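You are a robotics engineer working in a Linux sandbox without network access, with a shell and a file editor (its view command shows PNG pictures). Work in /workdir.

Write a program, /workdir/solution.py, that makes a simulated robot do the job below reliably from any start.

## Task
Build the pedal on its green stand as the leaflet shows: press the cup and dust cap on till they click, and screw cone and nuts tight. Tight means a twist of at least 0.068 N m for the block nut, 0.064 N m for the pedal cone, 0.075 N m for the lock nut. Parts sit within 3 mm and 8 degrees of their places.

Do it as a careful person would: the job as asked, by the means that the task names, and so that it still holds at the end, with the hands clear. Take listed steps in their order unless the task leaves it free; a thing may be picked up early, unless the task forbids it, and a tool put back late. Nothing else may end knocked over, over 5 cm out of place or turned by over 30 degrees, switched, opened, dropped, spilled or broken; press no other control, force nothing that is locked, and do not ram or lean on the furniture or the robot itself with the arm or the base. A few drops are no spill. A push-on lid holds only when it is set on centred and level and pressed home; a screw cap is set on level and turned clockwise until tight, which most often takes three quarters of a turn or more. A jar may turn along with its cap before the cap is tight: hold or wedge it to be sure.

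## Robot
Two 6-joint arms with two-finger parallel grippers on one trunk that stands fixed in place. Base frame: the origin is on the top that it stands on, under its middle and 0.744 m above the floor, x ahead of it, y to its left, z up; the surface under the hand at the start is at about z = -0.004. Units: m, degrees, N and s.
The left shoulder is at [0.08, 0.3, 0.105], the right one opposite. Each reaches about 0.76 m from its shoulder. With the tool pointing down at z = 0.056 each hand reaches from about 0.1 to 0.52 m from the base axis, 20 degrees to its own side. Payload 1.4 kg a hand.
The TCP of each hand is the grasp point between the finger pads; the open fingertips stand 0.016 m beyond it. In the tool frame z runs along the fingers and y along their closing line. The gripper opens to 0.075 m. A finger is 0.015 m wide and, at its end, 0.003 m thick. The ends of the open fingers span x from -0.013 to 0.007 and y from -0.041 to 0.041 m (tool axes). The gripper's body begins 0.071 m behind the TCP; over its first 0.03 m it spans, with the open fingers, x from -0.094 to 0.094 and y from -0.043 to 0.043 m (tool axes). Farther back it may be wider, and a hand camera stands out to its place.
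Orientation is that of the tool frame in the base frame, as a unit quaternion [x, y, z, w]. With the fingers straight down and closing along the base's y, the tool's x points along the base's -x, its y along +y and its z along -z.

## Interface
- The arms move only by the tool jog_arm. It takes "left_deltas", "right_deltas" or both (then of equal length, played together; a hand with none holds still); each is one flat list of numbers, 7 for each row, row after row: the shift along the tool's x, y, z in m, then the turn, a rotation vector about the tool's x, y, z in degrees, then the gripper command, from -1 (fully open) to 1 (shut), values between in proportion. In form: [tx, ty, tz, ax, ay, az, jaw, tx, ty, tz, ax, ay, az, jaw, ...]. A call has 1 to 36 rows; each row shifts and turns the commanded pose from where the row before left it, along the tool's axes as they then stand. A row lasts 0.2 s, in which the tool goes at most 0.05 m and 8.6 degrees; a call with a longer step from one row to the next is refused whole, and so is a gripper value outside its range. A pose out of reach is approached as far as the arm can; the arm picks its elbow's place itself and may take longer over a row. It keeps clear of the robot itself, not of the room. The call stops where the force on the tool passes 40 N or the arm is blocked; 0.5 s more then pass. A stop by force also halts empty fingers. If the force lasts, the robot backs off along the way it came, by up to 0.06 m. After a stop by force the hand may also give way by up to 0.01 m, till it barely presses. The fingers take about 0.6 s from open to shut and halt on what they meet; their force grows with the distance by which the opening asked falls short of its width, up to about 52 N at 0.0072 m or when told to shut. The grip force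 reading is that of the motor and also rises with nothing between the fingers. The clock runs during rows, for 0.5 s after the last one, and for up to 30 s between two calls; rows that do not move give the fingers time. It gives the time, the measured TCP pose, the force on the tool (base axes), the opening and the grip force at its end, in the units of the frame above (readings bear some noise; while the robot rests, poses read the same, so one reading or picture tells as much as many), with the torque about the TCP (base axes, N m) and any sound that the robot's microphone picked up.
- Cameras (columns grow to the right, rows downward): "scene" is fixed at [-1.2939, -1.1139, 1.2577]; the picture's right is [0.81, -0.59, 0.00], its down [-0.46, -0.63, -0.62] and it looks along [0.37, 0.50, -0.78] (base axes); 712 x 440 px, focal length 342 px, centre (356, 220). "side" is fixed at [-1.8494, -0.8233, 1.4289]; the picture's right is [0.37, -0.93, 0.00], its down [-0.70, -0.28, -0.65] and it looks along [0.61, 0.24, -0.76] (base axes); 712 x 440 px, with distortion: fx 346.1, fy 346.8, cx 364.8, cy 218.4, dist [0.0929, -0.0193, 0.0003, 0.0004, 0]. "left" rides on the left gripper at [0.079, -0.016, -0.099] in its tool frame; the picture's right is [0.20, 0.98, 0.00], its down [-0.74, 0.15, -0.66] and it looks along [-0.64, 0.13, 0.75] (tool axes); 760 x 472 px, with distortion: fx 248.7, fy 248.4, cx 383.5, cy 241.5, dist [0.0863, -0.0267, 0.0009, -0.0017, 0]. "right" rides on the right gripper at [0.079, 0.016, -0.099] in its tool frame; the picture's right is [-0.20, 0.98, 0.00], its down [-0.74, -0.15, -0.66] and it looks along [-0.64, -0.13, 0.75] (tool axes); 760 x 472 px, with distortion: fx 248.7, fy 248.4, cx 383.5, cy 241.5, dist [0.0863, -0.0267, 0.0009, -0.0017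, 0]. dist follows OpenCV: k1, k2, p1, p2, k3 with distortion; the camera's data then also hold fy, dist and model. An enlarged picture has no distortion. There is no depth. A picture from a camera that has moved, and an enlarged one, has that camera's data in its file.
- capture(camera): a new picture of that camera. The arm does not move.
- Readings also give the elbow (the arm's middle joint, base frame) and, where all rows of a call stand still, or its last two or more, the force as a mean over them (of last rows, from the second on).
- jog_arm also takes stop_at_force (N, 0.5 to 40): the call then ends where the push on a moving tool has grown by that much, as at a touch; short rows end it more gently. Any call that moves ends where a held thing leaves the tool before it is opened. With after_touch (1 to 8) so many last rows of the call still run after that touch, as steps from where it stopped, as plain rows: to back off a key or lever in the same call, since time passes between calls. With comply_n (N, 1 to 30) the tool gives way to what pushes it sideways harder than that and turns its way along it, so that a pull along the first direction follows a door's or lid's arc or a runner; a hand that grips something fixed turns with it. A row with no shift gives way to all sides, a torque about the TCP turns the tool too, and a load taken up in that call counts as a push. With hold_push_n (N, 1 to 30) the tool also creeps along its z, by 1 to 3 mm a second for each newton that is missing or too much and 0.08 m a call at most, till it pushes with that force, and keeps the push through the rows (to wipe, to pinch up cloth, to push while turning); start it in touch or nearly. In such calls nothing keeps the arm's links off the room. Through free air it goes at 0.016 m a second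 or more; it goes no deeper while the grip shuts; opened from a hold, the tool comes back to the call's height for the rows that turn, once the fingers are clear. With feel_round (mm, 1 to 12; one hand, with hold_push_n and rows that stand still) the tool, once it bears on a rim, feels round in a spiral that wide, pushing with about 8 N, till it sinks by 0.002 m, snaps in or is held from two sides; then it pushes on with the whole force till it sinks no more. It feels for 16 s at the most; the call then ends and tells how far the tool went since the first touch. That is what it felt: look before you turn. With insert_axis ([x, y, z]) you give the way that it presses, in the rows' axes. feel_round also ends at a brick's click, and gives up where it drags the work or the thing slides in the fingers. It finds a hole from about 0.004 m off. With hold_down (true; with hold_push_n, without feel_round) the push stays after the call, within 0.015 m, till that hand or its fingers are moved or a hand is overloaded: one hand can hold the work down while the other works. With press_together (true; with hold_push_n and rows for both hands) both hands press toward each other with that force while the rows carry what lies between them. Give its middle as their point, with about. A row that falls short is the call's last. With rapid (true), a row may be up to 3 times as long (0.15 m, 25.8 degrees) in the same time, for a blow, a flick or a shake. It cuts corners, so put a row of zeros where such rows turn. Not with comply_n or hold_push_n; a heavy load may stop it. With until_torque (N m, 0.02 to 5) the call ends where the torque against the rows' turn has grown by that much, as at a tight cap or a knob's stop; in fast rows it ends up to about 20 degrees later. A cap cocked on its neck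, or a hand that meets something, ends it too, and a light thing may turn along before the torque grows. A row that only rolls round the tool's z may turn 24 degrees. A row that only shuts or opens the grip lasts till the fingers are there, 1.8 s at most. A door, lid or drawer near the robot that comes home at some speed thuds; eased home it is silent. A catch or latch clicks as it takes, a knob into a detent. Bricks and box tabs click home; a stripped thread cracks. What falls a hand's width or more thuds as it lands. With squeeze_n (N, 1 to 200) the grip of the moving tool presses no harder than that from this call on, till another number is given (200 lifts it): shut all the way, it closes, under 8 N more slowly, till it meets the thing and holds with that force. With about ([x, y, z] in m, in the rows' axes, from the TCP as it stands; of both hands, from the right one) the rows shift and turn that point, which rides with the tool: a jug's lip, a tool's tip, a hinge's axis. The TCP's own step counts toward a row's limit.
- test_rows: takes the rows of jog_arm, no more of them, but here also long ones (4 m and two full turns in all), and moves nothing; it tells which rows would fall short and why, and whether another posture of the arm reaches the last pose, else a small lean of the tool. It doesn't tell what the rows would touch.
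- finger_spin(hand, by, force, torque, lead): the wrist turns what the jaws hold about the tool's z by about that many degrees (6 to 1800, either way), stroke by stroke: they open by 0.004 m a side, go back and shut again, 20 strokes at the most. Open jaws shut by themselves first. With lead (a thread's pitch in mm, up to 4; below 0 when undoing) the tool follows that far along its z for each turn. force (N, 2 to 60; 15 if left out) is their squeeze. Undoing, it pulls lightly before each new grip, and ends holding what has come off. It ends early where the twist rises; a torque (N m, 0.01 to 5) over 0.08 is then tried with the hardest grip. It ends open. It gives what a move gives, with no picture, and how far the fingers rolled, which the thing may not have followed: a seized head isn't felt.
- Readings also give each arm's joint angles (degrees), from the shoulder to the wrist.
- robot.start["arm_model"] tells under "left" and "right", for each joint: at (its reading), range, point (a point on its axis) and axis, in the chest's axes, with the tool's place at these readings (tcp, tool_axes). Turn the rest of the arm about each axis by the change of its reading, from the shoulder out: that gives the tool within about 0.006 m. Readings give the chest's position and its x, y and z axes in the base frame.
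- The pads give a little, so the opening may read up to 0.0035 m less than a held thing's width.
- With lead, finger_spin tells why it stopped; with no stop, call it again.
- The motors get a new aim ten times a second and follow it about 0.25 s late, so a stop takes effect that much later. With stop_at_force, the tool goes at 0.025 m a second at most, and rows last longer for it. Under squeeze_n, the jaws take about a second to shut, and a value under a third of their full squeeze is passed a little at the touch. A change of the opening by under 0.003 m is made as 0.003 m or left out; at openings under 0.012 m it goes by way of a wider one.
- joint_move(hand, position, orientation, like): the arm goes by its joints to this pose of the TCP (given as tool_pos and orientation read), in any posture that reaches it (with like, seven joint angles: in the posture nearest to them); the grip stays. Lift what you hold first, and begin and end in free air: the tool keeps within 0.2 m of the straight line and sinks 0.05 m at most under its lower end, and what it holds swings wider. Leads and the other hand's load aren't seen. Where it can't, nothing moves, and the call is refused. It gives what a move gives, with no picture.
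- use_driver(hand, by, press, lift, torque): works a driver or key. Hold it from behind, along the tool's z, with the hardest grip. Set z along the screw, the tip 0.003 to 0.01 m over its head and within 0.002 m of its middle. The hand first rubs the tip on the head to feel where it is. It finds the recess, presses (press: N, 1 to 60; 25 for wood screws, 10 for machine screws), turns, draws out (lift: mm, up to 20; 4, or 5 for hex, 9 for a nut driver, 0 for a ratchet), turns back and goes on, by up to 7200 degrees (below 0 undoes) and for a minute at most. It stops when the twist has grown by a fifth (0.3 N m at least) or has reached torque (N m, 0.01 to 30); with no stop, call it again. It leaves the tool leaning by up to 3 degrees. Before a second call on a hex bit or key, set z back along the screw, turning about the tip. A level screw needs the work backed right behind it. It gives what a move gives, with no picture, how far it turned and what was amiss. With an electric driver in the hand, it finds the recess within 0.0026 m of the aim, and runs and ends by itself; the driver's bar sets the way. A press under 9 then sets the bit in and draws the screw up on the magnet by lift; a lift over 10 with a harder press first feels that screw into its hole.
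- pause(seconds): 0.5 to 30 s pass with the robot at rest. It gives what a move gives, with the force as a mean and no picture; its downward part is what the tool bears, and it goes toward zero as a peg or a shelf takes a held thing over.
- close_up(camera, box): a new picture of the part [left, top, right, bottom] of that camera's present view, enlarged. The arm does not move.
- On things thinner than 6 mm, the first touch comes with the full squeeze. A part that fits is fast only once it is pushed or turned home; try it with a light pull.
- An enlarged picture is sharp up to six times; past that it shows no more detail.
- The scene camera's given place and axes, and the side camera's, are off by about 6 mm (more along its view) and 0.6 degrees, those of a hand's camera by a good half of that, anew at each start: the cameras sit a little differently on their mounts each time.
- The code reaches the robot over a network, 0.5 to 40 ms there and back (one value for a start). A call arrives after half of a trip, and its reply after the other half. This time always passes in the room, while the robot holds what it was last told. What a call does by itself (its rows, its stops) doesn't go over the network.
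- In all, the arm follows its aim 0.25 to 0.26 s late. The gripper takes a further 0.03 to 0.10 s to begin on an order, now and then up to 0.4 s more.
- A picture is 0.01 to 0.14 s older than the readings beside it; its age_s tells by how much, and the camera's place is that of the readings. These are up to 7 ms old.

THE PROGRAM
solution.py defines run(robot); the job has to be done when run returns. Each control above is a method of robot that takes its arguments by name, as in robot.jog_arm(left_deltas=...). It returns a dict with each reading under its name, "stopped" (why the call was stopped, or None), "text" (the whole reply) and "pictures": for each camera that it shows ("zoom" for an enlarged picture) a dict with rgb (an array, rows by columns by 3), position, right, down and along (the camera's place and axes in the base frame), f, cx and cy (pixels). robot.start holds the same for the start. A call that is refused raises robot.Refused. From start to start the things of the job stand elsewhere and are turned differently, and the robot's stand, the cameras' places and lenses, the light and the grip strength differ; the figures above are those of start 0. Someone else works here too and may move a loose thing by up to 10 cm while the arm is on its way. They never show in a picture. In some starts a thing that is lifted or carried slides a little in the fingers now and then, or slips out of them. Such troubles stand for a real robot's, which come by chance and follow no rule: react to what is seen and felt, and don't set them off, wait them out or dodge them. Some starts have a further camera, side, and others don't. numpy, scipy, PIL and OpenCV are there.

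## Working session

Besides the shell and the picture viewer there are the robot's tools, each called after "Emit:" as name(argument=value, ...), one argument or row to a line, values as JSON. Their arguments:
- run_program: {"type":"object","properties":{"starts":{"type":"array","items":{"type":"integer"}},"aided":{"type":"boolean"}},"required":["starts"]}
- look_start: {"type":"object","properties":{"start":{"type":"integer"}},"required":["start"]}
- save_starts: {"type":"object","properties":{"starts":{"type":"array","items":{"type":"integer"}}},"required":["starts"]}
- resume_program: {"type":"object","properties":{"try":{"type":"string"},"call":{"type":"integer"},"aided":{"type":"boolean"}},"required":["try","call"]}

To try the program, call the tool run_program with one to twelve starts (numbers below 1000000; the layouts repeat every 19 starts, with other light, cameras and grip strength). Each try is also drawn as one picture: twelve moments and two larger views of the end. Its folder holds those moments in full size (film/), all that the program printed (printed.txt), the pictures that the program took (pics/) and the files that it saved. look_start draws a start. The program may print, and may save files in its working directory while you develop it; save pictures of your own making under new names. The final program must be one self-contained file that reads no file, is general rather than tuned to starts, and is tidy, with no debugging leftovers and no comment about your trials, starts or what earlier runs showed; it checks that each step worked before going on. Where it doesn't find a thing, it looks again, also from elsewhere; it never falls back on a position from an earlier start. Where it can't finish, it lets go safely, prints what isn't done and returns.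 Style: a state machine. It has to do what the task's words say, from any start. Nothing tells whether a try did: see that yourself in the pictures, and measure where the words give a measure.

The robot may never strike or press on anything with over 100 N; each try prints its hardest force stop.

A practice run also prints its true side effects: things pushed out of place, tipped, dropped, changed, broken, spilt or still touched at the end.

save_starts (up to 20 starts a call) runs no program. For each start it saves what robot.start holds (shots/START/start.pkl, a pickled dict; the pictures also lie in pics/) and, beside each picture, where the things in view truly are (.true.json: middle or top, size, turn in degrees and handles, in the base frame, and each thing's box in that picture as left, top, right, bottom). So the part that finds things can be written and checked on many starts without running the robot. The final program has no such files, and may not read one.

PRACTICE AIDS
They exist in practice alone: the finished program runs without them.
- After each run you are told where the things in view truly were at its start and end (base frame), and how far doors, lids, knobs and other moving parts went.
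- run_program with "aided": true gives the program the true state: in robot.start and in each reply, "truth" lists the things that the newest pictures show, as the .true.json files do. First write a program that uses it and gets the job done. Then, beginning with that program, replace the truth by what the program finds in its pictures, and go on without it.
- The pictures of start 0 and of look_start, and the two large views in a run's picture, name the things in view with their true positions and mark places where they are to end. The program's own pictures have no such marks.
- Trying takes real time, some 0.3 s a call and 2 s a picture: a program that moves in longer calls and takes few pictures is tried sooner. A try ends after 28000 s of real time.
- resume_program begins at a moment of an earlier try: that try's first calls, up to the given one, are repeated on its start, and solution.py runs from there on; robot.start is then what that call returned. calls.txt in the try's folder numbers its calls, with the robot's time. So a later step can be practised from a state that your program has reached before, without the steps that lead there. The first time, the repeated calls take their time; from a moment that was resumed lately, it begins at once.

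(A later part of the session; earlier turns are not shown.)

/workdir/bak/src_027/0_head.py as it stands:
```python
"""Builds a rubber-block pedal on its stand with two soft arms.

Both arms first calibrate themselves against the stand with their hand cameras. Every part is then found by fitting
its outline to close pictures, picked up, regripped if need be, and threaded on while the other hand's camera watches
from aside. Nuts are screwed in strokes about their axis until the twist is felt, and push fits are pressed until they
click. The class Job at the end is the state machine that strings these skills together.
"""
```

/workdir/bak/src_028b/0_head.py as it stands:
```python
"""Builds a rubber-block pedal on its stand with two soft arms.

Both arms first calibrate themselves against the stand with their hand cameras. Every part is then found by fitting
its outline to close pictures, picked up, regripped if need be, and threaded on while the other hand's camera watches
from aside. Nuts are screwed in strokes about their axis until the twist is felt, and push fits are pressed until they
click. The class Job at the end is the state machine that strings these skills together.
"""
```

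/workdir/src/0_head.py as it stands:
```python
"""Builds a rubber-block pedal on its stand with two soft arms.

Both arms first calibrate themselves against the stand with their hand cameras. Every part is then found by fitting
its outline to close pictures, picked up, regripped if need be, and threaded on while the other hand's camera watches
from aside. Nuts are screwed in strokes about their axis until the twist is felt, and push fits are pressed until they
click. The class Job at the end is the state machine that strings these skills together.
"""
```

```bash
cd /workdir; cat src/k_skill.py src/l_fix.py
```

```text
from j_plan import *


# ---------------------------------------------------------------- handling parts

AT_PART = np.diag([1, 1, 1, 0.02, 0.02, 0.02])
CLICKS = "click", "snap"


class Handler:
    """Picks parts up, regrips them and threads them on, guided by both hand cameras."""

    def __init__(self, cell, gauge):
        self.cell, self.gauge = cell, gauge

    def shows(self, arm, part):
        """Whether a part shows about where it is thought to be."""
        spins = [HERE] if part.holder else part.kind.spins(10 * DEG)
        if self.gauge.inspect(arm, part, spins):
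            return True
        part.doubt = part.doubt + (slip(part, 2) if part.holder else resting_doubt(part.kind, part.frame, 7 * MM))
        self.gauge.loosen(arm, 2)
        return self.gauge.inspect(arm, part, spins)

    def keep_track(self, part, descent):
        """Makes sure that a part is still so near to its planned place that the descent to it holds good."""
        if not self.shows(descent.arm, part):
            if not (part.holder or part.step):
                part.lose()
            raise Setback(f"the {part.kind.name} is not where it was")
        moved = difference(descent.hand_at(part), descent.hand)
        if not part.holder and norm(moved / np.repeat([15 * MM, 18 * DEG], 3)) > 1:
            raise Setback(f"the {part.kind.name} has moved")

    def take(self, part, descent):
        """Comes up to a part in stages, with a look after each, and closes the fingers on it."""
        arm, way = descent.arm, descent.way
        arm.set_opening(descent.opening if part.holder else arm.WIDEST)
        self.cell.enter(descent)
        self.gauge.loosen(arm, 3 if part.holder else 0)
        clear = (apply(descent.place, part.shape.corners) @ way).max() - (apply(descent.hand, TIP_CORNERS) @ way).min()
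        for gap, tolerance in ((clear + 8 * MM, 2 * MM), (2 * MM, 1.5 * MM)):
            self.keep_track(part, descent)
            arm.set_opening(descent.opening)
            goal = descent.hand_at(part)
            goal = shifted(goal, min(gap, (arm.hand - goal)[:3, 3] @ way) * way)
            arm.glide(goal)
            arm.settle(goal, apply(goal, PAD), AT_PART, tolerance)
        for attempt in range(4):
            self.gauge.inspect(arm, part)
            goal = descent.hand_at(part)
            miss = arm.miss(goal, apply(goal, PAD), AT_PART)
            if attempt == 3 or miss < 0.8 * MM:
                break
            arm.settle(goal, apply(goal, PAD), AT_PART, 0.6 * MM)
        if miss > 5 * MM:
            raise Setback(f"the fingers do not get to the {part.kind.name}")
        part.frame = skewed(part, part.frame, descent.skew)
        self.grasp(arm, part, descent.grip)

    def grasp(self, arm, part, grip):
        frame = inverse(arm.hand) @ part.place
        arm.set_opening(0, squeeze_n=part.kind.squeeze)
        trace("  grasp", arm.side, difference(frame, grip.frame) / np.repeat([MM, DEG], 3), "width", arm.width, grip.width, arm.reply[arm.side + "_grip_force"])  # DEV
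        if not arm.holds(grip.width):
            raise Setback(f"the fingers missed the {part.kind.name}")
        frame = shifted(frame, -EY * apply(frame, apply(inverse(grip.frame), PAD))[1])
        part.pass_to(arm, upright_grip(part.kind, Grip(frame, grip.band)).frame)
        part.band, part.doubt = grip.band, slip(part, 1.0)

    def check_hold(self, arm):
        """Makes sure that the fingers still hold their part, and looks how it sits in them."""
        part = arm.part
        if not arm.holds(part.band.width * MM):
            raise Setback(f"the {part.kind.name} has left the fingers")
        part.doubt = part.doubt + slip(part, 1.0)
        seen = self.gauge.inspect(arm, part)  # DEV
        trace("  hold", seen, arm.width, part.frame[:3, 3] / MM, part.frame[:3, 2].round(3)); return  # DEV
        self.gauge.inspect(arm, part)

    def pick(self, part, descent):
        arm = descent.arm
        self.cell.make_room(descent)
        self.take(part, descent)
        arm.glide(shifted(arm.hand, 14 * MM * EZ), 4 * MM, free=False)
        arm.back_out()
        self.check_hold(arm)

    def hand_over(self, part, angles, descent):
        giver, taker = part.holder, descent.arm
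        self.cell.park(taker, [angles])
        self.cell.travel(giver, angles)
        self.check_hold(giver)
        self.take(part, descent)
        retreat = parting_way(giver.hand, taker.hand)
        giver.way_out = retreat, giver.hand[:3, 3] + 30 * MM * retreat
        giver.let_go(giver.width + 14 * MM)
        giver.back_out()
        taker.back_out()
        self.check_hold(taker)

    def set_down(self, part, descent):
        arm, planned = descent.arm, part.frame
        self.cell.make_room(descent)
        self.cell.enter(descent)
        self.check_hold(arm)
        hand = descent.hand @ planned @ inverse(part.frame)
        arm.glide(shifted(hand, 8 * MM * EZ))
        arm.glide(shifted(hand, -2.5 * MM * EZ), 2 * MM, free=False)
        part.pass_to(None, descent.place)
        part.doubt = resting_doubt(part.kind, part.frame, 5 * MM)
        arm.let_go(arm.width + 8 * MM)
        arm.set_opening(descent.opening)
        arm.back_out()

    # threading on

    def post_watcher(self, arm, places):
        """Brings the other arm to where it is clear of a part held at the places, and sees the first from aside."""
        watcher, middle = arm.twin, places[0][:3, 3]
        hands = [place @ inverse(arm.part.frame) for place in places]
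        sight = unit((hands[0] @ arm.mount)[:2, 3] - middle[:2])
        stations = [angles for angles in map(arm.reach, hands) if angles is not None]
        worker = [body for angles in stations for body in arm.bodies(angles)[:7]]

        def cost(offsets, postures):
            distance = np.linalg.norm(offsets, axis=1)
            return (5 * distance + 2.5 * (np.abs(unit(offsets[:, :2]) @ sight) - 0.35) ** 2
                    + 2 * (offsets[:, 2] / distance - 0.35) ** 2 + 0.05 * np.linalg.norm(postures - watcher.angles, axis=1))

        def full_cost(angles):
            camera = watcher.camera(watcher.real.forward(angles), self.cell.things()[2:] + worker[:7])
            points = visible_edges([(arm.part.shape, places[0])], camera.eye)[0]
            shown = camera.sees(points[points[:, 2] < middle[2] + 30 * MM]).mean()
            return cost(camera.eye[None] - middle, angles[None])[0] - 1.6 * min(shown, 0.55)

        watcher.set_opening(watcher.WIDEST)
        points = middle + np.array([(0, 0, -16), (14, 0, 0), (-14, 0, 0), (0, 14, 0), (0, -14, 0), (0, 0, 20)]) * MM
        postures = (angles for angles in self.cell.viewpoints(watcher, points, cost, self.cell.furniture + worker[2:7], also=worker)
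                    if watcher.allowed_beside(angles, stations))
        self.cell.go_to_any(watcher, sorted(itertools.islice(postures, 40), key=full_cost)[self.cell.setbacks:])

    def measure(self, arm, sliding=0.25):
        arm.part.doubt = arm.part.doubt + slip(arm.part, sliding)
        return self.gauge.measure(arm.part, self.cell.arms)

    def hand_for(self, descent, place):
        """The hand's pose that has the held part at place, turned no more from the planned one than is needed."""
        part, planned = descent.arm.part, descent.hand[:3, :3]
        hand = place @ inverse(part.frame)
        if part.kind.swivels:
            axes = rotation(0.5 * rotation_vector(hand[:3, :3] @ planned.T) * (1, 1, 0)) @ planned
            return pose(place[:3, 3] - axes @ part.frame[:3, 3], axes)
        return hand if part.kind.keyed else turned(hand, EZ * wrap(heading(planned[:, 1]) - heading(hand[:3, 1])), place[:3, 3])

    def line_up(self, descent, place, weights, tolerance):
        """Brings the held part to a place in free air until the cameras see it there."""
        arm = descent.arm
        for attempt in range(8):
            goal = self.hand_for(descent, place)
            if norm(arm.part.place[:3, 3] - place[:3, 3]) > 4 * MM:
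                arm.glide(goal, 5 * MM)
            arm.settle(goal, place[:3, 3], weights, 0.8 * tolerance)
            self.measure(arm)
            if arm.miss(self.hand_for(descent, place), place[:3, 3], weights) < tolerance * (1 + 0.15 * attempt):
                break

    def thread_on(self, descent, mouth, gaps):
        """Gets the held part past a mouth. The elbow alone makes the last move, so that it runs true."""
        arm, part = descent.arm, descent.arm.part
        hand, jacobian = arm.real.jacobian(arm.angles)
        way = lever(part.place[:3, 3] - hand[:3, 3]) @ jacobian[:, 2]
        lean = 0.006 if part.kind.swivels else 0.015
        weights = np.diag([1, 1, 0.3, lean, lean, 0.03 if part.kind is PLATE else 0.006])
        weights[:2, 2] = -way[:2] / way[2]
        for gap in gaps:
            self.line_up(descent, nudged(mouth, way * gap / way[2]), weights, max(0.18 * gap, 0.45 * MM))
        arm.drive([arm.angles + np.eye(6)[2] * (mouth[2, 3] - 4 * MM - part.place[2, 3]) / way[2]], free=False)
        for attempt in range(5):
            trace("  entering")  # DEV
            seen, off = self.measure(arm, 0.6), part.place[:3, 3] - mouth[:3, 3]
            if seen and off[2] < -2 * MM and norm(off[:2]) < (4 * MM if part.kind in (BARREL, CAP) else 2.5 * MM):
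                return True
            if attempt < 4:
                place = shifted(mouth, -4 * MM * EZ - 0.4 * MM * attempt * unit(off * (1, 1, 0)))
                arm.nudge(self.hand_for(descent, place), place[:3, 3], AT_PART, free=False)
        arm.glide(shifted(arm.hand, (mouth[2, 3] + 4 * MM - part.place[2, 3]) * EZ), 4 * MM, free=False)
        self.measure(arm, 1.0)
        return False

    def lower(self, descent, place):
        """Slides the held part down in stages, each of which presses only lightly on whatever stops it."""
        arm, part = descent.arm, descent.arm.part
        for stage in itertools.count():
            goal = shifted(place, max(0.0, part.place[2, 3] - place[2, 3] - min(8 + 6 * stage, 20) * MM) * EZ)
            arm.glide(self.hand_for(descent, goal), 4 * MM, free=False)
            if goal[2, 3] == place[2, 3] or part.place[2, 3] > goal[2, 3] + 4 * MM:
                return

    def put_on(self, part, step, descent):
        """Threads the held part on, slides it down as far as it goes and lets go of it."""
        arm, planned = descent.arm, part.frame
        self.cell.make_room(descent)
        self.cell.enter(descent)
        self.check_hold(arm)
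        if norm(difference(part.frame, planned) / np.repeat([2.5 * MM, 9 * DEG], 3)) > 1 + part.kind.height / (40 * MM):
            raise Setback(f"the {part.kind.name} has slid in the fingers")
        self.post_watcher(arm, [step.frame((step.mouths[-1] + 3) * MM, descent.yaw), descent.place, part.place])
        self.measure(arm)
        for height in np.array(step.mouths) * MM:
            mouth, gaps = step.frame(height, descent.yaw), np.array([8, 2.5]) * MM
            if height < step.mouths[0] * MM:
                self.lower(descent, shifted(mouth, 3 * MM * EZ))
                gaps = [1.5 * MM]
            if not (self.thread_on(descent, mouth, gaps) or any(self.thread_on(descent, mouth, gaps[-1:]) for _ in range(2))):
                raise Setback(f"the {part.kind.name} does not go on")
            trace("  entered True")  # DEV
        for attempt in range(6):
            self.lower(descent, shifted(descent.place, min(attempt, 2) * 0.8 * MM * level(2.4 * attempt) - 1 * MM * EZ))
            self.measure(arm, 0.6)
            if part.place[2, 3] < descent.place[2, 3] + 2.5 * MM:
                break
        off = part.place[:3, 3] - descent.place[:3, 3]
        if off[2] > max(4 * MM, (step.mouths[-1] * MM - descent.place[2, 3]) / 2) or norm(off[:2]) > 9 * MM:
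            raise Setback(f"the {part.kind.name} does not slide down")
        self.gauge.teach(arm)
        part.build_in(step, part.place[2, 3], heading(part.place[:3, 0]))
        arm.let_go(arm.width + 8 * MM)
        arm.back_out()

    # checking

    def find_on_pedal(self, part, heights, arms):
        """Looks for a part at each of the heights on its rod or spindle in turn, and tells whether it shows."""
        yaw = heading(part.frame[:3, 0])
        for height in heights:
            part.frame = part.step.frame(height, yaw)
            part.doubt = spread(np.array([0.6, 0.6, 0.7 if part.kind is CAGE else 2]) * MM, np.array([2, 2, 5]) * DEG)
            if self.gauge.measure(part, arms, part.kind.spins(10 * DEG) if part.kind is not PLATE else [HERE]) \
                    and part.frame[2, 3] > (part.step.seat - 3) * MM:
                return True
        part.frame = part.step.frame(heights[0], yaw)
        return False

    def look_down(self, part):
        """Brings a camera to where it looks steeply down on a part, from a side chosen by chance. Gives its arm."""
        points = part.frame[:3, 3] + np.array([(15, 0, 0), (-15, 0, 0), (0, 15, 0), (0, -15, 0), (0, 0, 25)]) * MM
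        best = 0.15 * EZ + 0.07 * level(self.cell.random.uniform(0, 2 * np.pi))
        for arm in sorted(self.cell.arms, key=lambda arm: norm(arm.foot)):
            self.cell.park(arm.twin)
            arm.set_opening(arm.WIDEST)
            if self.cell.go_to_any(arm, self.cell.viewpoints(arm, points, lambda offsets, _: np.linalg.norm(offsets - best, axis=1),
                                                             self.cell.furniture)):
                return arm
        raise Setback(f"no camera gets a view of the {part.kind.name}")

    def locate_built(self, part):
        """Measures a part that has been let go of on the pedal, and tells whether it is there."""
        heights = np.arange(part.step.rest * MM, part.frame[2, 3] + 2 * MM, 3 * MM) if part.frame[2, 3] > part.step.rest * MM \
            else [part.frame[2, 3]]
        trace("  released")  # DEV
        if part.kind is not CAGE and self.find_on_pedal(part, heights, self.cell.arms):
            return True
        return any(self.find_on_pedal(part, heights, [self.look_down(part)]) for _ in range(3))

    def sits_well(self, part):
        askew = part.kind.keyed and abs(wrap(heading(part.frame[:3, 0]), np.pi / 2)) > 5.5 * DEG
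        return part.frame[2, 3] < (part.step.rest + 2.5) * MM and not askew
from k_skill import *


# ---------------------------------------------------------------- screwing and pressing

class Fixer:
    """Screws nuts tight in strokes about their axis, and presses parts home."""
    AT_NUT = np.diag([0.5, 0.5, 1, 0.01, 0.01, 0.01])
    IDLE_TWIST = 0.11  # what the joints' friction adds to the reading, until that has been measured
    SPARE_TWIST = 0.05
    PITCH = 1 * MM

    def __init__(self, cell, gauge, planner):
        self.cell, self.gauge, self.planner = cell, gauge, planner

    def look_at(self, arm, part, doubt=0.3 * MM):
        """Measures the hand against the pedal, and a part's height and turn on it. Tells whether the part shows."""
        part.frame = part.step.frame(part.frame[2, 3], heading(part.frame[:3, 0]))
        part.doubt = spread(np.array([0.1 * MM, 0.1 * MM, doubt]), np.array([0.3, 0.3, 6]) * DEG)
        return bool(self.gauge.measure(part, [arm], part.kind.spins(10 * DEG)))

    def height_of(self, arm, part, doubt):
        for size in (1, 3):
            if self.look_at(arm, part, size * doubt):
                return part.frame[2, 3]
            self.gauge.loosen(arm, 1)
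        raise Setback(f"the {part.kind.name} does not show on the pedal")

    def come_down(self, descent, part, swing=0.0):
        """Brings the open fingers down to just over a part on the pedal."""
        arm, hand = descent.arm, descent.hand
        self.cell.make_room(descent, swing)
        arm.set_opening(descent.opening + 6 * MM)
        self.cell.enter(descent)
        for rise in (arm.hand[2, 3] - hand[2, 3] - 4 * MM, 8 * MM):
            self.look_at(arm, part)
            arm.glide(shifted(hand, rise * EZ), 6 * MM)
            arm.settle(shifted(hand, rise * EZ), apply(hand, PAD), AT_PART, 1.5 * MM)
        self.look_at(arm, part)
        self.gauge.teach(arm)
        arm.set_opening(descent.opening)

    def swing(self, descent, part, start, end, lift):
        """Takes the hand round a nut's axis from one azimuth to another."""
        arm, path = descent.arm, [descent.arm.angles]
        for azimuth in np.linspace(start, end, int(abs(end - start) / (7.5 * DEG)) + 2)[1:]:
            path.append(arm.reach(shifted(descent.grip.hand(part.step.held_at(part.frame[2, 3], azimuth)), lift * EZ), path[-1]))
            if path[-1] is None:
                raise Setback(f"the {arm.side} arm cannot swing round the {part.kind.name}")
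        arm.drive(path[1:], free=lift > 0)

    def twist(self, arm, enough):
        """The torque with which the arm turns clockwise, its own friction included; read again if it is enough."""
        readings = [arm.reply[arm.side + "_ft_torque"][2]]
        while np.mean(readings) > enough and len(readings) < 3:
            arm.rest()
            readings.append(arm.reply[arm.side + "_ft_torque"][2])
        return np.mean(readings)

    def stroke(self, descent, part, azimuths, squeeze, enough):
        """Grips the nut and turns it through the azimuths until the twist is enough. Gives the twist at each stop."""
        arm, hand, twists = descent.arm, descent.grip.hand(part.step.held_at(part.frame[2, 3], azimuths[0])), []
        arm.settle(hand, apply(hand, PAD), self.AT_NUT, 0.9 * MM, 3)
        arm.set_opening(0, squeeze_n=squeeze)
        trace("  shut", round(azimuths[0] / DEG), arm.width, arm.reply[arm.side + "_grip_force"])  # DEV
        for start, end in itertools.pairwise(azimuths):
            if not 0.8 < arm.width / descent.grip.width < 1.16:
                raise Setback(f"the fingers are not on the {part.kind.name}")
            self.swing(descent, part, start, end, -0.5 * MM)
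            twists.append(self.twist(arm, enough))
            trace("  turned", round(end / DEG), arm.width, arm.reply[arm.side + "_grip_force"], twists[-1])  # DEV
            if twists[-1] > enough:
                break
        arm.let_go(descent.opening)
        return twists

    def screw(self, part):
        """Runs a nut down, and tightens it until the twist has twice exceeded the idle one by more than is asked."""
        descent, span = self.planner.turning(part)
        if descent is None:
            raise Impasse(f"no arm can turn the {part.kind.name}")
        arm, step, high, low = descent.arm, part.step, descent.yaw + span / 2, descent.yaw - span / 2
        trace("  turning", arm.side, "lean", np.arccos(-descent.grip.frame[2, 2]) / DEG, high / DEG, span / DEG)  # DEV
        self.come_down(descent, part, span / 2)
        for start, end in itertools.pairwise((descent.yaw, low, high)):
            self.swing(descent, part, start, end, 3 * MM)
            self.look_at(arm, part)
            self.gauge.teach(arm)
        idle, heights, proofs, stalls = [self.IDLE_TWIST] * 3, [np.inf] * 2, 0, 0
        while proofs < 2 and stalls * span < 1200 * DEG:
            heights.append(self.height_of(arm, part, 0.4 * MM))
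            stalled = min(heights[:-2]) - heights[-1] < 0.7 * self.PITCH * span / (2 * np.pi)
            near, start = stalled or proofs or heights[-1] < (step.seat + 0.8) * MM, high
            square = high - 25 * DEG + wrap(heading(part.frame[:3, 0]) - high + 55 * DEG, 60 * DEG)
            if near and low + 20 * DEG < square < high - 8 * DEG:
                start = square
                self.swing(descent, part, high, start, 1 * MM)
                self.look_at(arm, part)
            azimuths = np.linspace(start, low, round((start - low) / (20 * DEG)) + 1 if near or len(idle) < 8 else 2)
            enough = np.median(idle) + step.torque + self.SPARE_TWIST
            squeeze = np.interp(stalls * span / DEG, (400, 900), (26, 45)) if near else 12
            twists = self.stroke(descent, part, azimuths, squeeze, enough)
            proofs, stalls, idle = proofs + (twists[-1] > enough), stalls + stalled, idle + ([] if near else twists)
            part.frame = shifted(part.frame, -EZ * self.PITCH * span / (2 * np.pi) * (not near))
            self.swing(descent, part, azimuths[len(twists)], high if proofs < 2 else descent.yaw, 1 * MM)
        arm.back_out()
        if proofs < 2 or heights[-1] > (step.seat + 2) * MM:
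            raise Setback(f"the {part.kind.name} does not get tight on its seat")

    def press(self, part):
        """Pushes a part straight down, harder and harder, until it clicks."""
        descent = self.planner.pressing(part)
        if descent is None:
            raise Impasse(f"no arm can press the {part.kind.name}")
        arm = descent.arm
        trace("  pressing", arm.side, "lean", np.arccos(-descent.grip.frame[2, 2]) / DEG, descent.yaw / DEG)  # DEV
        self.come_down(descent, part)
        for attempt, rise in enumerate(np.array([2, 0, 1, 2]) * MM):
            hand = descent.grip.hand(part.step.frame(part.frame[2, 3] + rise, descent.yaw))
            arm.settle(hand, apply(hand, PAD), AT_PART, 0.7 * MM)
            self.gauge.measure(part, [arm])
            if attempt:
                arm.set_opening(0, squeeze_n=30)
                if abs(arm.width - descent.grip.width + 1.5 * MM) < 2 * MM:
                    break
                arm.let_go(descent.opening)
        else:
            raise Setback(f"the fingers are not on the {part.kind.name}")
        angles, (hand, jacobian) = arm.angles, arm.real.jacobian(arm.angles)
        tip = apply(hand, TIP_CORNERS[1])
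        give = -(lever(tip - hand[:3, 3]) @ jacobian)[2] / arm.STIFFNESS
        self.cell.hush()
        for force in range(4, 53, 4):
            stopped = arm.command([angles + give * (force - k) for k in (2, 0, 0)])
            moved = apply(arm.real.forward(arm.angles), TIP_CORNERS[1]) - tip
            trace("  push", force, moved / MM, arm.reply[arm.side + "_wrist_force"], arm.width, stopped)  # DEV
            if stopped or self.cell.heard(*CLICKS) or norm(moved[:2]) > 7 * MM or moved[2] < -(12 + 0.4 * force) * MM:
                break
        arm.command(np.linspace(arm.aim, angles, 5)[1:])
        arm.let_go(descent.opening)
        arm.back_out()
        if not self.cell.heard(*CLICKS) and self.height_of(arm, part, 2 * MM) > (part.step.seat + 0.7) * MM:
            raise Setback(f"the {part.kind.name} has not gone home")
```

```bash
cd /workdir; cat src/m_search.py src/n_job.py
```

```text
from l_fix import *


# ---------------------------------------------------------------- looking for parts

def silhouette(view, shape, frame):
    mask = np.zeros(view.size[::-1], np.uint8)
    cv2.fillConvexPoly(mask, cv2.convexHull(np.round(view.project(apply(frame, shape.corners))).astype(np.int32)), 1)
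    return mask


@dataclass
class Verdict:
    """What a thing may be, and how it then lies."""
    sureness: float
    kind: Kind
    frame: np.ndarray


def likeliest(verdicts):
    """The verdicts that come close to the surest one, which is put first."""
    verdicts = sorted(verdicts, key=lambda verdict: -verdict.sureness)
    return [verdict for verdict in verdicts if verdict.sureness > verdicts[0].sureness - 0.22]


class Finder:
    """Looks for parts: on their pegs, and wherever something shows that is not the wood of board and table."""
    AREA = np.array([0.48, 0.32])
    SPOTS = np.array(list(itertools.product(np.arange(-0.44, 0.45, 0.04), np.arange(-0.28, 0.29, 0.04), [0.01])))
    RANGE = 0.34
    GROUND = (BOARD, TABLE, PEG)

    def __init__(self, cell):
        self.cell = cell
        self.woods = {arm: {} for arm in cell.arms}

    def missing(self, kind=None):
        return [part for part in self.cell.parts if part.frame is None and kind in (None, part.kind)]

    def refit(self, view, kind, frames):
        reach = 10 * MM * view.focal[0] / norm(frames[0][:3, 3] - view.eye)
        return best_fit(view, [(kind.shape, HERE)], frames, reach, lambda frame: resting_doubt(kind, frame, 4 * MM))

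    def accept(self, rivals):
        """Takes note of a thing, after more looks at it from low down if the verdicts on it are close."""
        for _ in range(3):
            skew = 0.12 * level(self.cell.random.uniform(0, 2 * np.pi)) - 0.06 * EZ
            arm = len(rivals) > 1 and self.visit(rivals[0].frame[:3, 3] * (1, 1, 0), skew)
            if arm:
                view = self.cell.look(arm, apply(rivals[0].frame, rivals[0].kind.shape.corners), self.GROUND, border=20)
                rivals = likeliest(Verdict(each.sureness + self.refit(view, each.kind, [each.frame]).merit, each.kind, each.frame)
                                 for each in rivals)
                trace("  again", view.n, [(r.kind.name, r.frame[2, 2].round(1).item(), round(r.sureness, 2)) for r in rivals])  # DEV
        for part in self.missing(rivals[0].kind)[:1]:
            part.frame, part.doubt = rivals[0].frame, resting_doubt(part.kind, rivals[0].frame, 4 * MM)
            trace("  FOUND", part.kind.name, apply(part.frame, part.shape.middle) / MM, part.frame[:3, 2].round(2))  # DEV

    def patches(self, arm, view, oddness):
        """The patches of a picture that are unlike the wood, each with whether most of it shows."""
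        grid = np.stack(np.meshgrid(*(np.arange(1.5, size, 4) for size in view.size)), axis=-1)
        ground = on_level(view, grid.reshape(-1, 2), 1 * MM)
        free = (np.abs(ground[:, :2]) < self.AREA).all(axis=1) & ~hidden(ground, view.eye, view.blockers, 3.5 * MM)
        tone, inward = cv2.GaussianBlur(view.tone, (0, 0), 0.8), self.cell.inward(ground)
        for name, zone in (("board", inward > 10 * MM), ("table", inward < -20 * MM)):
            samples = view.sample(tone, grid).reshape(-1, 3)[zone & free]
            if len(samples) > 600:
                mean, covariance = np.median(samples, axis=0), np.diag([0.12, 0.04, 0.02]) ** 2
                for _ in range(3):
                    misfit = (np.linalg.solve(covariance, (samples - mean).T).T * (samples - mean)).sum(axis=1)
                    usual = samples[misfit <= max(10, np.percentile(misfit, 20))]
                    mean, covariance = usual.mean(axis=0), np.cov(usual.T) + np.diag([0.08, 0.02, 0.01]) ** 2
                self.woods[arm][name] = mean, np.linalg.cholesky(np.linalg.inv(covariance))
        mask = free = cv2.resize(free.reshape(grid.shape[:2]).astype(np.uint8), view.size, interpolation=cv2.INTER_NEAREST)
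        for mean, whitening in self.woods[arm].values():
            mask = mask & (np.linalg.norm((tone - mean) @ whitening, axis=2) > oddness)
        for operation, size in ((cv2.MORPH_CLOSE, 7), (cv2.MORPH_OPEN, 7)):
            mask = cv2.morphologyEx(mask, operation, cv2.getStructuringElement(cv2.MORPH_ELLIPSE, (size, size)))
        count, labels = cv2.connectedComponents(mask)
        inner = cv2.erode(free, np.ones((5, 5), np.uint8), borderValue=0)
        return [(labels == k, inner[labels == k].mean() > 0.72) for k in range(1, count)]

    def laid(self, view, pixel, kind, tilt):
        """The frames of a part that shows at the pixel and lies at that tilt on the board or on the table."""
        attitudes, frames = kind.attitudes(tilt, 12 * DEG), []
        for floor, least, most in ((0, -10 * MM, np.inf), (TABLE_LEVEL, -np.inf, 0)):
            spot = on_level(view, pixel, floor + apply(attitudes[0], kind.shape.middle)[2])[0]
            if least < self.cell.inward(spot) < most or floor and not frames:
                frames += [shifted(attitude, (*spot[:2], floor)) for attitude in attitudes]
        return frames

    def fit_resting(self, view, spot, kind, tilt):
        """The best fit of a part at that tilt that covers the spot in the picture."""
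        bodies, pixel, scale = [(kind.shape, HERE)], view.project(spot)[0], view.focal[0] / norm(spot - view.eye)
        if kind in (BARREL, BLOCK):  # of a long thing, only one end may stand out
            places = [place for frame in self.laid(view, pixel, kind, tilt)
                      for place in view.slide(placed(bodies, frame), kind.shape.radius * scale, 4)]
            pixel = pixel + max(places, key=lambda place: place[0], default=(0, 0))[1]
        return best_fit(view, bodies, self.laid(view, pixel, kind, tilt), 10 * MM * scale,
                        lambda frame: resting_doubt(kind, frame, 10 * MM))

    def oddity(self, arm, kind, frame, tones):
        """How much speaks against a thing with these tones being a part of that kind which lies at frame."""
        dark = np.percentile(tones[:, 0], 75) < max(mean[0] for mean, _ in self.woods[arm].values()) - 0.45
        warmth, greenness = np.median(tones[:, 1:], axis=0)
        pegs = [self.cell.peg(step) for step in STEPS if step.kind is kind and step.pegged]
        astray = pegs and all(norm(peg[:3, 3] - frame[:3, 3]) > 15 * MM + kind.height for peg in pegs) \
            and all(part.last_seen is None for part in self.missing(kind))
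        return (0.3 * (kind is not CONE and dark != (kind is BLOCK)) + 0.6 * (greenness > max(0.12, warmth / 2))
                + 0.3 * bool(astray) + 0.1 * (not self.missing(kind)) + 0.06 * (abs(frame[2, 2]) < 0.9))

    def identify(self, arm, wide, patch, view, spot):
        """The likeliest verdicts on a patch of the wide picture, by the enlarged view of it."""
        verdicts, size = [], np.sqrt(patch.sum() / np.pi) * apply(inverse(wide.frame), spot)[2] / wide.focal[0]
        for kind in dict.fromkeys(part.kind for part in self.cell.parts if not part.step):
            for tilt in kind.rests if size < 2 * kind.shape.radius else ():
                fit = self.fit_resting(view, spot, kind, tilt)
                cover, core = silhouette(wide, kind.shape, fit.frame), silhouette(view, kind.shape, fit.frame)
                tones = view.tone[cv2.erode(core, np.ones((7, 7), np.uint8)) > 0]
                if fit.merit > 0.33 and cover.any() and len(tones):
                    explained = cv2.dilate(cover, np.ones((7, 7), np.uint8))[patch].mean()
                    filled = 0.6 if kind is BARREL else patch[cover > 0].mean()
                    sure = fit.merit + 0.6 * explained + 0.3 * filled - self.oddity(arm, kind, fit.frame, tones)
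                    verdicts.append(Verdict(sure, kind, fit.frame))
                    self.told.append((sure, "%s%d %.2f (m%.2f e%.2f f%.2f o%.2f)" % (kind.name, tilt, sure, fit.merit, explained, filled, self.oddity(arm, kind, fit.frame, tones))))  # DEV
        return likeliest(verdicts)

    def on_pegs(self, arm, wide):
        """The likeliest verdicts on each missing part that shows on its peg."""
        for step in STEPS:
            kind, frame = step.kind, self.cell.peg(step)
            corners = apply(frame, kind.shape.corners)
            if self.missing(kind) and step.pegged and norm(frame[:3, 3] - wide.eye) < self.RANGE \
                    and wide.sees(corners + MM * EZ, 10).mean() > 0.85:
                view = self.cell.look(arm, corners, self.GROUND, border=16)
                fits = [self.refit(view, kind, [frame @ way_up @ spin for spin in kind.spins(10 * DEG)])
                        for way_up in (HERE, turned_over(kind))[:2 - kind.reversible]]
                rivals = likeliest(Verdict(fit.merit, kind, fit.frame) for fit in fits)
                trace("  peg", view.n, kind.name, [round(fit.merit, 2) for fit in fits], (fits[0].frame[:3, 3] - frame[:3, 3]) / MM)  # DEV
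                if rivals[0].sureness > 0.42:
                    wide.blockers.append((kind.shape, rivals[0].frame))
                    yield rivals

    def scan(self, arm, oddness, certainty):
        """Examines all that is near the camera. Tells which spots it has seen, and where else something may be."""
        wide = self.cell.look(arm, without=self.GROUND)
        leads, things = [], list(self.on_pegs(arm, wide))
        for patch, whole in self.patches(arm, wide, oddness):
            ground = on_level(wide, np.argwhere(patch)[:, ::-1], 8 * MM)
            spot, known = ground.mean(axis=0), [(rivals[0].kind.shape, rivals[0].frame) for rivals in things]
            if norm(np.ptp(ground, axis=0)) > 0.22 or hidden(spot[None], wide.eye, known, 3 * MM).any():
                continue
            if not whole or norm(spot - wide.eye) > self.RANGE + 0.04:
                leads += [spot] * bool(whole)
                continue
            view = self.cell.look(arm, ground, self.GROUND, border=45)
            self.told = []  # DEV
            rivals = self.identify(arm, wide, patch, view, spot)
            trace("  patch", view.n, (spot / MM).round(), [t for _, t in sorted(self.told)[:-3:-1]])  # DEV
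            if rivals and rivals[0].sureness > certainty:
                things.append(rivals)
        seen = np.linalg.norm(self.SPOTS - wide.eye, axis=1) < self.RANGE
        for offset in np.array([(28, 0, 0), (-28, 0, 0), (0, 28, 0), (0, -28, 0), (0, 0, 50)]) * MM:
            seen &= arm.camera().sees(self.SPOTS + offset)
        for rivals in things:
            if any(self.missing(verdict.kind) for verdict in rivals):
                self.accept(rivals)
        return seen & wide.sees(self.SPOTS), leads

    def visit(self, spot, skew):
        """Brings a camera above the spot, and toward skew from it. Gives the arm, or None if none can see the spot."""
        for arm in sorted(self.cell.arms, key=lambda arm: abs(norm(arm.foot - spot) - 0.3)):
            def cost(offsets, postures):
                return 9 * np.linalg.norm(offsets - skew - 0.21 * EZ, axis=1) + 0.2 * np.linalg.norm(postures - arm.angles, axis=1)

            goals = self.cell.viewpoints(arm, spot + np.array([(-20, -20, 0), (20, 20, 0), (0, 0, 30)]) * MM, cost,
                                         [(STAND, HERE), *self.cell.furniture])
            goals = [goal for goal in itertools.islice(goals, 3) if norm(arm.camera(arm.real.forward(goal)).eye - spot) < self.RANGE]
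            if goals:
                self.cell.park(arm.twin)
                arm.set_opening(arm.WIDEST)
                if self.cell.go_to_any(arm, goals):
                    return arm
        return None

    def search(self, hints):
        """Scans the table, from the hints outward and more keenly each round, until no part is missing."""
        for oddness, certainty in ((4.3, 1.3), (3.6, 1.25), (3.0, 1.19)):
            unseen, leads = np.ones(len(self.SPOTS), bool), list(hints)
            if oddness < 4 and (self.missing(CUP) or self.missing(CAP)):  # the one may have been taken for the other
                for part in self.cell.parts:
                    if part.kind in (CUP, CAP) and part.frame is not None and not part.step:
                        part.lose()
            while self.missing() and unseen.any():
                remoteness = np.linalg.norm(self.SPOTS[:, None, :2] - np.array(leads)[:, :2], axis=2).min(axis=1)
                index = np.argmin(np.where(unseen, remoteness + 0.2 * np.linalg.norm(self.SPOTS * (1, 2, 0), axis=1), np.inf))
                arm = self.visit(self.SPOTS[index], 0.07 * level(self.cell.random.uniform(0, 2 * np.pi)))
                unseen &= np.linalg.norm(self.SPOTS - self.SPOTS[index], axis=1) > 0.045
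                trace("  visit", self.SPOTS[index], arm and arm.side, unseen.sum())  # DEV
                if arm:
                    seen, found = self.scan(arm, oddness, certainty)
                    unseen, leads = unseen & ~seen, leads + found
from m_search import *


# ---------------------------------------------------------------- the state machine

class State(enum.Enum):
    SET_UP = enum.auto()
    DECIDE = enum.auto()
    FIND = enum.auto()
    PICK = enum.auto()
    PUT_ON = enum.auto()
    REGRIP = enum.auto()
    CHECK = enum.auto()
    FIX = enum.auto()
    NEXT_STEP = enum.auto()
    RECOVER = enum.auto()
    FINISH = enum.auto()
    DONE = enum.auto()


class Job:
    """Works through the leaflet. Each state is the method of its name, which gives the next state or raises a Setback."""
    PATIENCE = 10  # setbacks in one step
    MOST_GRIPS = 9  # of one part

    def __init__(self, robot):
        self.troubles = Setback, robot.Refused
        self.cell = Cell(robot)
        self.planner, gauge = Planner(self.cell), Gauge(self.cell)
        self.handler, self.fixer = Handler(self.cell, gauge), Fixer(self.cell, gauge, self.planner)
        self.finder = Finder(self.cell)
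        self.steps = list(STEPS)
        self.part = None
        self.calibrated = False
        self.grips = self.reseatings = 0

    def run(self):
        state = State.SET_UP
        state = getattr(self, "first", state)  # DEV
        while state is not State.DONE:
            try:
                watch(self, state)  # DEV
                state = getattr(self, state.name.lower())()
            except self.troubles as trouble:
                watch(self, state, trouble)  # DEV
                print(f"{state.name}: {trouble}")
                self.cell.setbacks += 1
                self.planner.daring |= isinstance(trouble, Impasse)
                state = State.RECOVER if self.cell.setbacks < self.PATIENCE else State.FINISH

    @property
    def step(self):
        return self.steps[0]

    def set_up(self):
        self.cell.raise_arms()
        self.cell.find_board()
        for arm in self.cell.arms:
            self.cell.calibrate(arm)
            self.cell.park(arm)
        self.calibrated, self.cell.setbacks = True, 0
        return State.DECIDE

    def candidates(self):
        return [part for part in self.cell.parts
                if part.kind is self.step.kind and part.step in (None, self.step) and part.frame is not None]

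    def decide(self):
        self.part = next((part for part in self.candidates() if part.holder or part.step), None)
        if self.part:
            return State.PUT_ON if self.part.holder else State.CHECK
        return State.FIND if self.finder.missing(self.step.kind) else State.PICK

    def find(self):
        for part in self.finder.missing():
            if part.kind is self.step.kind and part.last_seen is not None \
                    and norm(part.last_seen[:2] - self.step.frame()[:2, 3]) < 12 * MM:
                part.build_in(self.step, min(part.last_seen[2], self.step.mouths[0] * MM), 0)
                if self.handler.locate_built(part):
                    return State.DECIDE
                part.lose()
        self.finder.search([self.cell.peg(step)[:3, 3] if part.last_seen is None else part.last_seen
                            for step, part in zip(STEPS, self.cell.parts) if part.frame is None])
        if self.finder.missing(self.step.kind):
            self.cell.setbacks += 2
            raise Setback(f"the {self.step.kind.name} is nowhere to be seen")
        return State.PICK

    def pick(self):
        parts = [self.part] if self.part else self.candidates()
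        for part in parts:
            self.cell.ground(part)
        self.part, descent = self.planner.fetching(parts, self.planner.building(parts[0], self.step))
        if descent is None:
            for part in parts:
                if not part.step:
                    part.lose()
            raise Impasse(f"no arm can take the {self.step.kind.name}")
        self.grips += 1
        self.handler.pick(self.part, descent)
        return State.PUT_ON

    def put_on(self):
        descent = self.planner.delivering(self.part, self.step)
        if descent is None:
            return State.REGRIP if self.grips < self.MOST_GRIPS else State.FINISH
        self.cell.hush()
        self.handler.put_on(self.part, self.step, descent)
        return State.CHECK

    def regrip(self):
        part, arm, held = self.part, self.part.holder, grip_of(self.part)
        building = self.planner.building(part, self.step)
        meeting = self.planner.handing(arm, part, held, building) if self.cell.setbacks % 4 < 3 else None
        self.grips += 1
        if meeting:
            self.handler.hand_over(part, *meeting)
            return State.PUT_ON
        descent = self.planner.setting_down(arm, part, held, building) or self.planner.setting_down(arm, part, held)
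        if descent is None:
            raise Impasse(f"the {part.kind.name} cannot be regripped")
        self.handler.set_down(part, descent)
        return State.PICK

    def check(self):
        part = self.part
        if self.handler.locate_built(part):
            if not self.handler.sits_well(part) and self.reseatings < 2:
                self.reseatings += 1
                return State.PICK
        elif part.kind is not CAGE or self.cell.heard("thud"):  # the cup may well hide the cage
            part.lose()
            raise Setback(f"the {part.kind.name} is not on the pedal")
        return State.FIX if self.step.fixing else State.NEXT_STEP

    def fix(self):
        getattr(self.fixer, self.step.fixing)(self.part)
        self.cell.follow_stand()
        return State.NEXT_STEP

    def next_step(self):
        step = self.steps.pop(0)
        self.part.frame = step.frame(yaw=0 if step.kind is PLATE else heading(self.part.frame[:3, 0]))
        self.cell.setbacks = self.grips = self.reseatings = 0
        self.planner.daring = False
        print(f"The {step.kind.name} is in place.")
        return State.DECIDE if self.steps else State.FINISH

    def free(self, arm):
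        """Takes stock of what an arm holds, opens it if that is nothing, and backs it out of any tight place."""
        arm.rest()
        if arm.part and not arm.holds(arm.part.band.width * MM):
            arm.part.lose()
        if not arm.part and arm.opening < arm.width + 2 * MM:
            arm.let_go(min(arm.width + 8 * MM, arm.WIDEST))
        arm.back_out()

    def recover(self):
        if not self.calibrated:
            return State.SET_UP
        for arm in sorted(self.cell.arms, key=lambda arm: arm.part is not None):
            self.free(arm)
        if self.cell.setbacks % 3 == 2:
            self.cell.follow_stand()
        return State.DECIDE

    def put_away(self, arm):
        descent = arm.part and self.planner.setting_down(arm, arm.part, grip_of(arm.part))
        if descent:
            self.handler.set_down(arm.part, descent)

    def finish(self):
        for action, arm in itertools.product((self.free, self.put_away, self.free, self.cell.park), self.cell.arms):
            try:
                action(arm)
            except self.troubles as trouble:
                print(f"FINISH: {trouble}")
        print("Not done: " + ", ".join(step.kind.name for step in self.steps) if self.steps else "The pedal is built.")
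        return State.DONE


def run(robot):
    Job(robot).run()
def watch(*a): pass  # DEV
```

```bash
cd /workdir/dev; cat plans.py fake.py far.py go; cat rec.py; cat build.py
```

```text
"""plans.py n..: planners alone on the saved layouts"""
from fake import *
def lean(g): return round(np.degrees(np.arctan2(-g.frame[0,2],-g.frame[2,2])))
for n in map(int,sys.argv[1:]):
    c=cell(n); P=Planner(c); out=[]
    for s in STEPS:
        t=time.time(); parts=[p for p in c.parts if p.kind is s.kind and not p.step]; b=P.building(parts[0],s); txt=''
        P.daring=False; p,d=P.fetching(parts,b)
        if d is None: P.daring=True; txt+='!'; p,d=P.fetching(parts,b)
        for k in range(4):
            if d is None: txt+='NOPICK'; break
            txt+='%s%d(%.1f)'%(d.arm.side[0],lean(d.grip),d.cost); a=d.arm; g=upright_grip(p.kind,d.grip); p.pass_to(a,g.frame); p.band=g.band
            if P.delivering(p,s): break
            m=P.handing(a,p,grip_of(p),b)
            if m: txt+=' H>'; d=m[1]; continue
            e=P.setting_down(a,p,grip_of(p),b); txt+=' S>' if e else ' s>'; e=e or P.setting_down(a,p,grip_of(p))
            if e is None: txt+='NOSET'; break
            p.pass_to(None,e.place); p,d=P.fetching([p],b)
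        else: txt+='LOOP'
        p.pass_to(None,s.frame(s.rest*MM)); p.step=s
        if s.fixing=='screw': d,span=P.turning(p); txt+=' T:'+('NONE' if d is None else '%s%d/%d'%(d.arm.side[0],lean(d.grip),span/DEG+.5))
        if s.fixing=='press': d=P.pressing(p); txt+=' P:'+('NONE' if d is None else '%s%d'%(d.arm.side[0],lean(d.grip)))
        p.frame=s.frame(); t=time.time()-t; out.append('%s %s%s'%(s.kind.name.split()[-1],txt,' %.0fs'%t if t>15 else ''))
    print(n,' | '.join(out),flush=True)
"""truth of saved starts, and a cell without a robot for planner tests"""
from common import *
import json,glob
class R:
    Refused=ValueError
    def __init__(s,n): s.start=pickle.load(open(f'/workdir/shots/{n}/start.pkl','rb'))
def truth(n):
    out=[]
    for f in sorted(glob.glob(f'/workdir/shots/{n}/pics/*.true.json')):
        for t in json.load(open(f))['things']:
            if not any(u['name']==t['name'] and u['centre']==t['centre'] for u in out): out.append(t)
    return out
NAMES={'barrel':'chrome barrel','cup':'pedal cup','cone':'pedal cone','washer':'copper washer'}
KINDS=list(dict.fromkeys(s.kind for s in STEPS))
def layout(n):
    """base in the board frame, leaflet, part frames in the order of STEPS"""
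    th=truth(n); by={t['name']:t for t in th}; base=inverse(truthpose(by['pedal stand'])); F={}
    for k in KINDS:
        T=[t for t in th if t['name']==NAMES.get(k.name,k.name)] if k in(BLOCK,CUP,CAP) else []; st=[s for s in STEPS if s.kind is k]
        for s,t in zip(st,T):
            R=base[:3,:3]@rotation(EZ*t['yaw']*DEG)@rotation(EX*t['tilt']*DEG)
            f=pose(apply(base,t['centre'])-R@k.shape.middle,R); low=apply(f,k.shape.corners)[:,2].min()
            F[s]=shifted(f,EZ*(min((0,-.012,.004),key=lambda z:abs(z-low)+(z>0)*.002)-low))
        for s in st[len(T):]: F[s]=pose(np.array(s.peg)*MM)
    return base,base@truthpose(by['leaflet']),[F[s] for s in STEPS]
def cell(n):
    c=Cell(R(n)); base,leaflet,F=layout(n); c.backdrop=[(LEAFLET,leaflet),(WALL,HERE)]
    for p,f in zip(c.parts,F): p.frame,p.doubt=f,spread(.002,.01)
    for a in c.arms:
        a.real=a.drawn=a.told.bent(np.zeros((7,6)),base); a.angles=a.PARKED; a.adrift=False
        def drive(path,free=True,a=a): a.angles=path[-1]
        a.drive=drive
    return c
from fake import *
for n in map(int,sys.argv[1:]):
    try: c=cell(n)
    except KeyError as e: print(n,'no',e); continue
    lf=c.backdrop[0][1]
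    print(n,'L%d'%(n%19),'feet',[(a.foot/MM).round().tolist() for a in c.arms],'trunk %.0f'%(heading(c.trunk_axes[:,0])/DEG),'leaf',(lf[:2,3]/MM).round(),round(heading(lf[:3,0])/DEG))
    print('    ',' '.join('%s%s:%d'%(p.kind.name.split()[-1][:4],'(%d,%d,t%d)'%(*apply(p.frame,p.shape.middle)[:2]/MM,np.arccos(np.clip(p.frame[2,2],-1,1))/DEG) if p.kind in(BLOCK,CUP,CAP) else '',min(norm((apply(p.frame,p.shape.middle)-a.foot)[:2]) for a in c.arms)/MM) for p in c.parts))
#!/bin/bash
# go SECONDS "N seed trouble" "N seed trouble": two stand-in runs
export OMP_NUM_THREADS=1 OPENBLAS_NUM_THREADS=1; cd /workdir/dev; T=$1; shift
for a in "$@"; do n=${a%% *}; timeout $T python3 sim.py $a > /tmp/s$n.txt 2>&1 & done; wait
for a in "$@"; do n=${a%% *}; ./st sim$n; tail -1 /tmp/s$n.txt | sed 's/np.float64//g' | cut -c1-500; done
import pickle,time,os,traceback
np.set_printoptions(precision=2,suppress=True,linewidth=170)
JOB=[None]; COUNT=[0]
class Stop(BaseException): pass
def _wrap():
    look=Arm.look
    def logged(self,points=None,*a,**k):
        v=look(self,points,*a,**k); c=JOB[0].cell; v.n=self.robot.pics-1
        e=dict(n=v.n,side=self.side,frame=v.frame,hand=self.hand,width=self.width,angles=self.angles,clock=self.reply['clock'],pic=dict(f=v.focal[0],fy=v.focal[1],cx=v.centre[0]+.5,cy=v.centre[1]+.5,dist=v.dist),truth=self.robot.truth,call=self.robot.calls,arms=[(a.hand,a.width,a.mount,a.real.chain(a.angles)[1]) for a in c.arms],parts=[(p.kind.name,None if p.frame is None else p.place,bool(p.holder)) for p in c.parts])
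        with open('views.pkl','ab') as f: pickle.dump(e,f)
        return v
    Arm.look=logged
_wrap()
class Spy:
    def __init__(s,robot): s.r=robot; s.start=robot.start; s.Refused=robot.Refused; s.truth=robot.start.get('truth'); s.calls=s.pics=0; s.clock=0; s.t0=time.time()
    def __getattr__(s,n):
        def call(**k):
            if time.time()-s.t0>globals().get('WALL_LIMIT',9000) or s.clock>globals().get('SIM_LIMIT',1e9): raise Stop
            r=getattr(s.r,n)(**k); s.calls+=1; s.pics+=n in('capture','close_up'); s.clock=r.get('clock',s.clock)
            if r.get('pictures'): s.truth=r.get('truth')
            odd={k:v for k,v in r.items() if k in('heard','stopped') and v}
            if odd: trace('  !!',s.calls,n,odd)
            return r
        return call
def note(*a): r=JOB[0].cell.arms[0].robot; trace('[%d %.0fs %.0fw %.0fc p%d]'%(r.calls,r.clock,time.time()-r.t0,time.process_time(),r.pics),*a)
def watch(job,state,trouble=None):
    if trouble is not None:
        note('SETBACK',state.name,repr(trouble))
        if not isinstance(trouble,Setback): trace(traceback.format_exc())
    else:
        if state is State.DECIDE: checkpoint(job)
        note('==',state.name,job.steps[0].kind.name if job.steps else '')
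class _P(pickle.Pickler):
    def persistent_id(s,o):
        if isinstance(o,Spy): return 'robot'
        if isinstance(o,Step): return 'STEPS[%d]'%STEPS.index(o)
        if isinstance(o,Band): return repr(o)
        if isinstance(o,State): return 'State.'+o.name
        if isinstance(o,(Shape,Kind)):
            for k,v in globals().items():
                if v is o and k.isupper(): return k
        if isinstance(o,type) and globals().get(o.__name__) is o and o.__module__==Arm.__module__: return o.__name__
def checkpoint(job):
    c=job.cell; keep=c._hands,c.postures,job.planner.postures; c._hands={}; c.postures=job.planner.postures=None
    for a in c.arms: a.reply={k:v for k,v in a.reply.items() if k not in('pictures','truth')}; a.lens={**a.lens,'rgb':np.zeros((472,760,0))}
    with open('ck%d.pkl'%c.arms[0].robot.calls,'wb') as f: _P(f).dump(job)
    c._hands,c.postures,job.planner.postures=keep
def unpack(data,robot):
    import io
    class U(pickle.Unpickler):
        def persistent_load(s,k): return robot if k=='robot' else eval(k)
    job=U(io.BytesIO(data)).load(); r=np.random.default_rng(0)
    job.cell.postures=r.uniform(*Cell.POSTURE_RANGE,(12000,6))*DEG; job.planner.postures=r.uniform(*Planner.MEETING_RANGE,(15000,6))*DEG
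    for a in job.cell.arms: a.__dict__.setdefault('remainder',np.zeros(6))
    job.planner.__dict__.setdefault('daring',False); job.handler.gauge.__dict__.setdefault('firm',False)
    return job
def tweak(job,robot): pass
def run(robot):
    import base64,zlib
    robot=Spy(robot)
    if 'CK' in globals(): job=unpack(zlib.decompress(base64.b64decode(CK)),robot); job.first=State.DECIDE; robot.calls=CKCALL
    else: job=Job(robot)
    JOB[0]=job; job.troubles=Exception; tweak(job,robot)
    try: job.run()
    except Stop: note('TIME UP'); print('dev limit at',job.steps[0].kind.name)
    note('END')
import glob,re,sys
out=''
for f in sorted(glob.glob('/workdir/src/[0-9a-z]*.py')):
    s=re.sub(r'^from [a-z]_\w+ import \*\n','',open(f).read(),flags=re.M).strip('\n')
    out+=s+('\n' if f.endswith('0_head.py') else '\n\n\n')
args=[]
for n in sys.argv[1:]:
    if n.endswith('.pkl'):
        import base64,zlib; args+=['CK=%r'%base64.b64encode(zlib.compress(open(n,'rb').read())),'CKCALL='+re.findall(r'ck(\d+)',n)[0]]
    else: args.append(n)
if not args: out=re.sub(r'^.*# DEV\n','',out,flags=re.M)
for n in args: out+=(open(f'/workdir/dev/{n}.py').read() if '=' not in n else n+'\n')+'\n'
open('/workdir/solution.py','w').write(out.rstrip('\n')+'\n')
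compile(out,'solution.py','exec')
```

```bash
cd /workdir; python3 dev/build.py rec WALL_LIMIT=10000; cd dev; export PYTHONPATH=.:$PYTHONPATH; (timeout 500 python3 plans.py 52 23 > /tmp/p1.txt 2>&1 &  timeout 500 python3 plans.py 8 49 > /tmp/p2.txt 2>&1; wait); cat /tmp/p1.txt /tmp/p2.txt
```

```text
52 barrel l42(0.5) | block l50(0.9) | block l115(1.9) H>r70(0.9) 25s | plate l27(1.2) | nut l35(0.3) T:l21/140 | nut l35(0.4) T:l14/140 | cup l35(0.1) P:l20 | cage l35(0.6) | cone l35(0.0) T:l14/130 | washer l35(0.3) | nut l35(0.1) T:l21/130 | cap r125(1.8) H>l35(1.0) P:l20
23 barrel l35(0.4) | block l35(2.8) | block l42(3.3) | plate l8(1.4) H>r-145(0.9) 23s | nut l35(0.1) T:l14/110 | nut l35(0.1) T:l21/140 | cup l35(0.0) P:l20 | cage l35(0.6) | cone l35(0.0) T:l21/120 | washer l35(0.3) | nut l35(0.1) T:l28/130 | cap l35(0.4) P:l20
8 barrel r60(0.9) | block l60(1.7) | block !NOPICK 29s | plate !NOPICK | nut l42(1.2) T:l45/45 | nut !l48(1.6) T:l36/125 20s | cup l35(0.0) P:l28 | cage l35(0.6) | cone l35(0.0) T:l45/120 | washer l35(0.3) | nut l35(0.1) T:l45/120 | cap l35(0.4) P:l28
49 barrel l42(0.5) | block l50(0.7) | block l42(0.4) | plate l35(1.0) | nut l35(0.1) T:l28/135 | nut l35(0.5) T:l21/125 | cup r35(0.0) P:l20 | cage r35(0.6) | cone r35(0.0) T:l28/130 | washer r35(0.3) | nut l35(0.1) T:l28/130 | cap r-150(0.1) H>l35(0.5) P:l20 26s
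```

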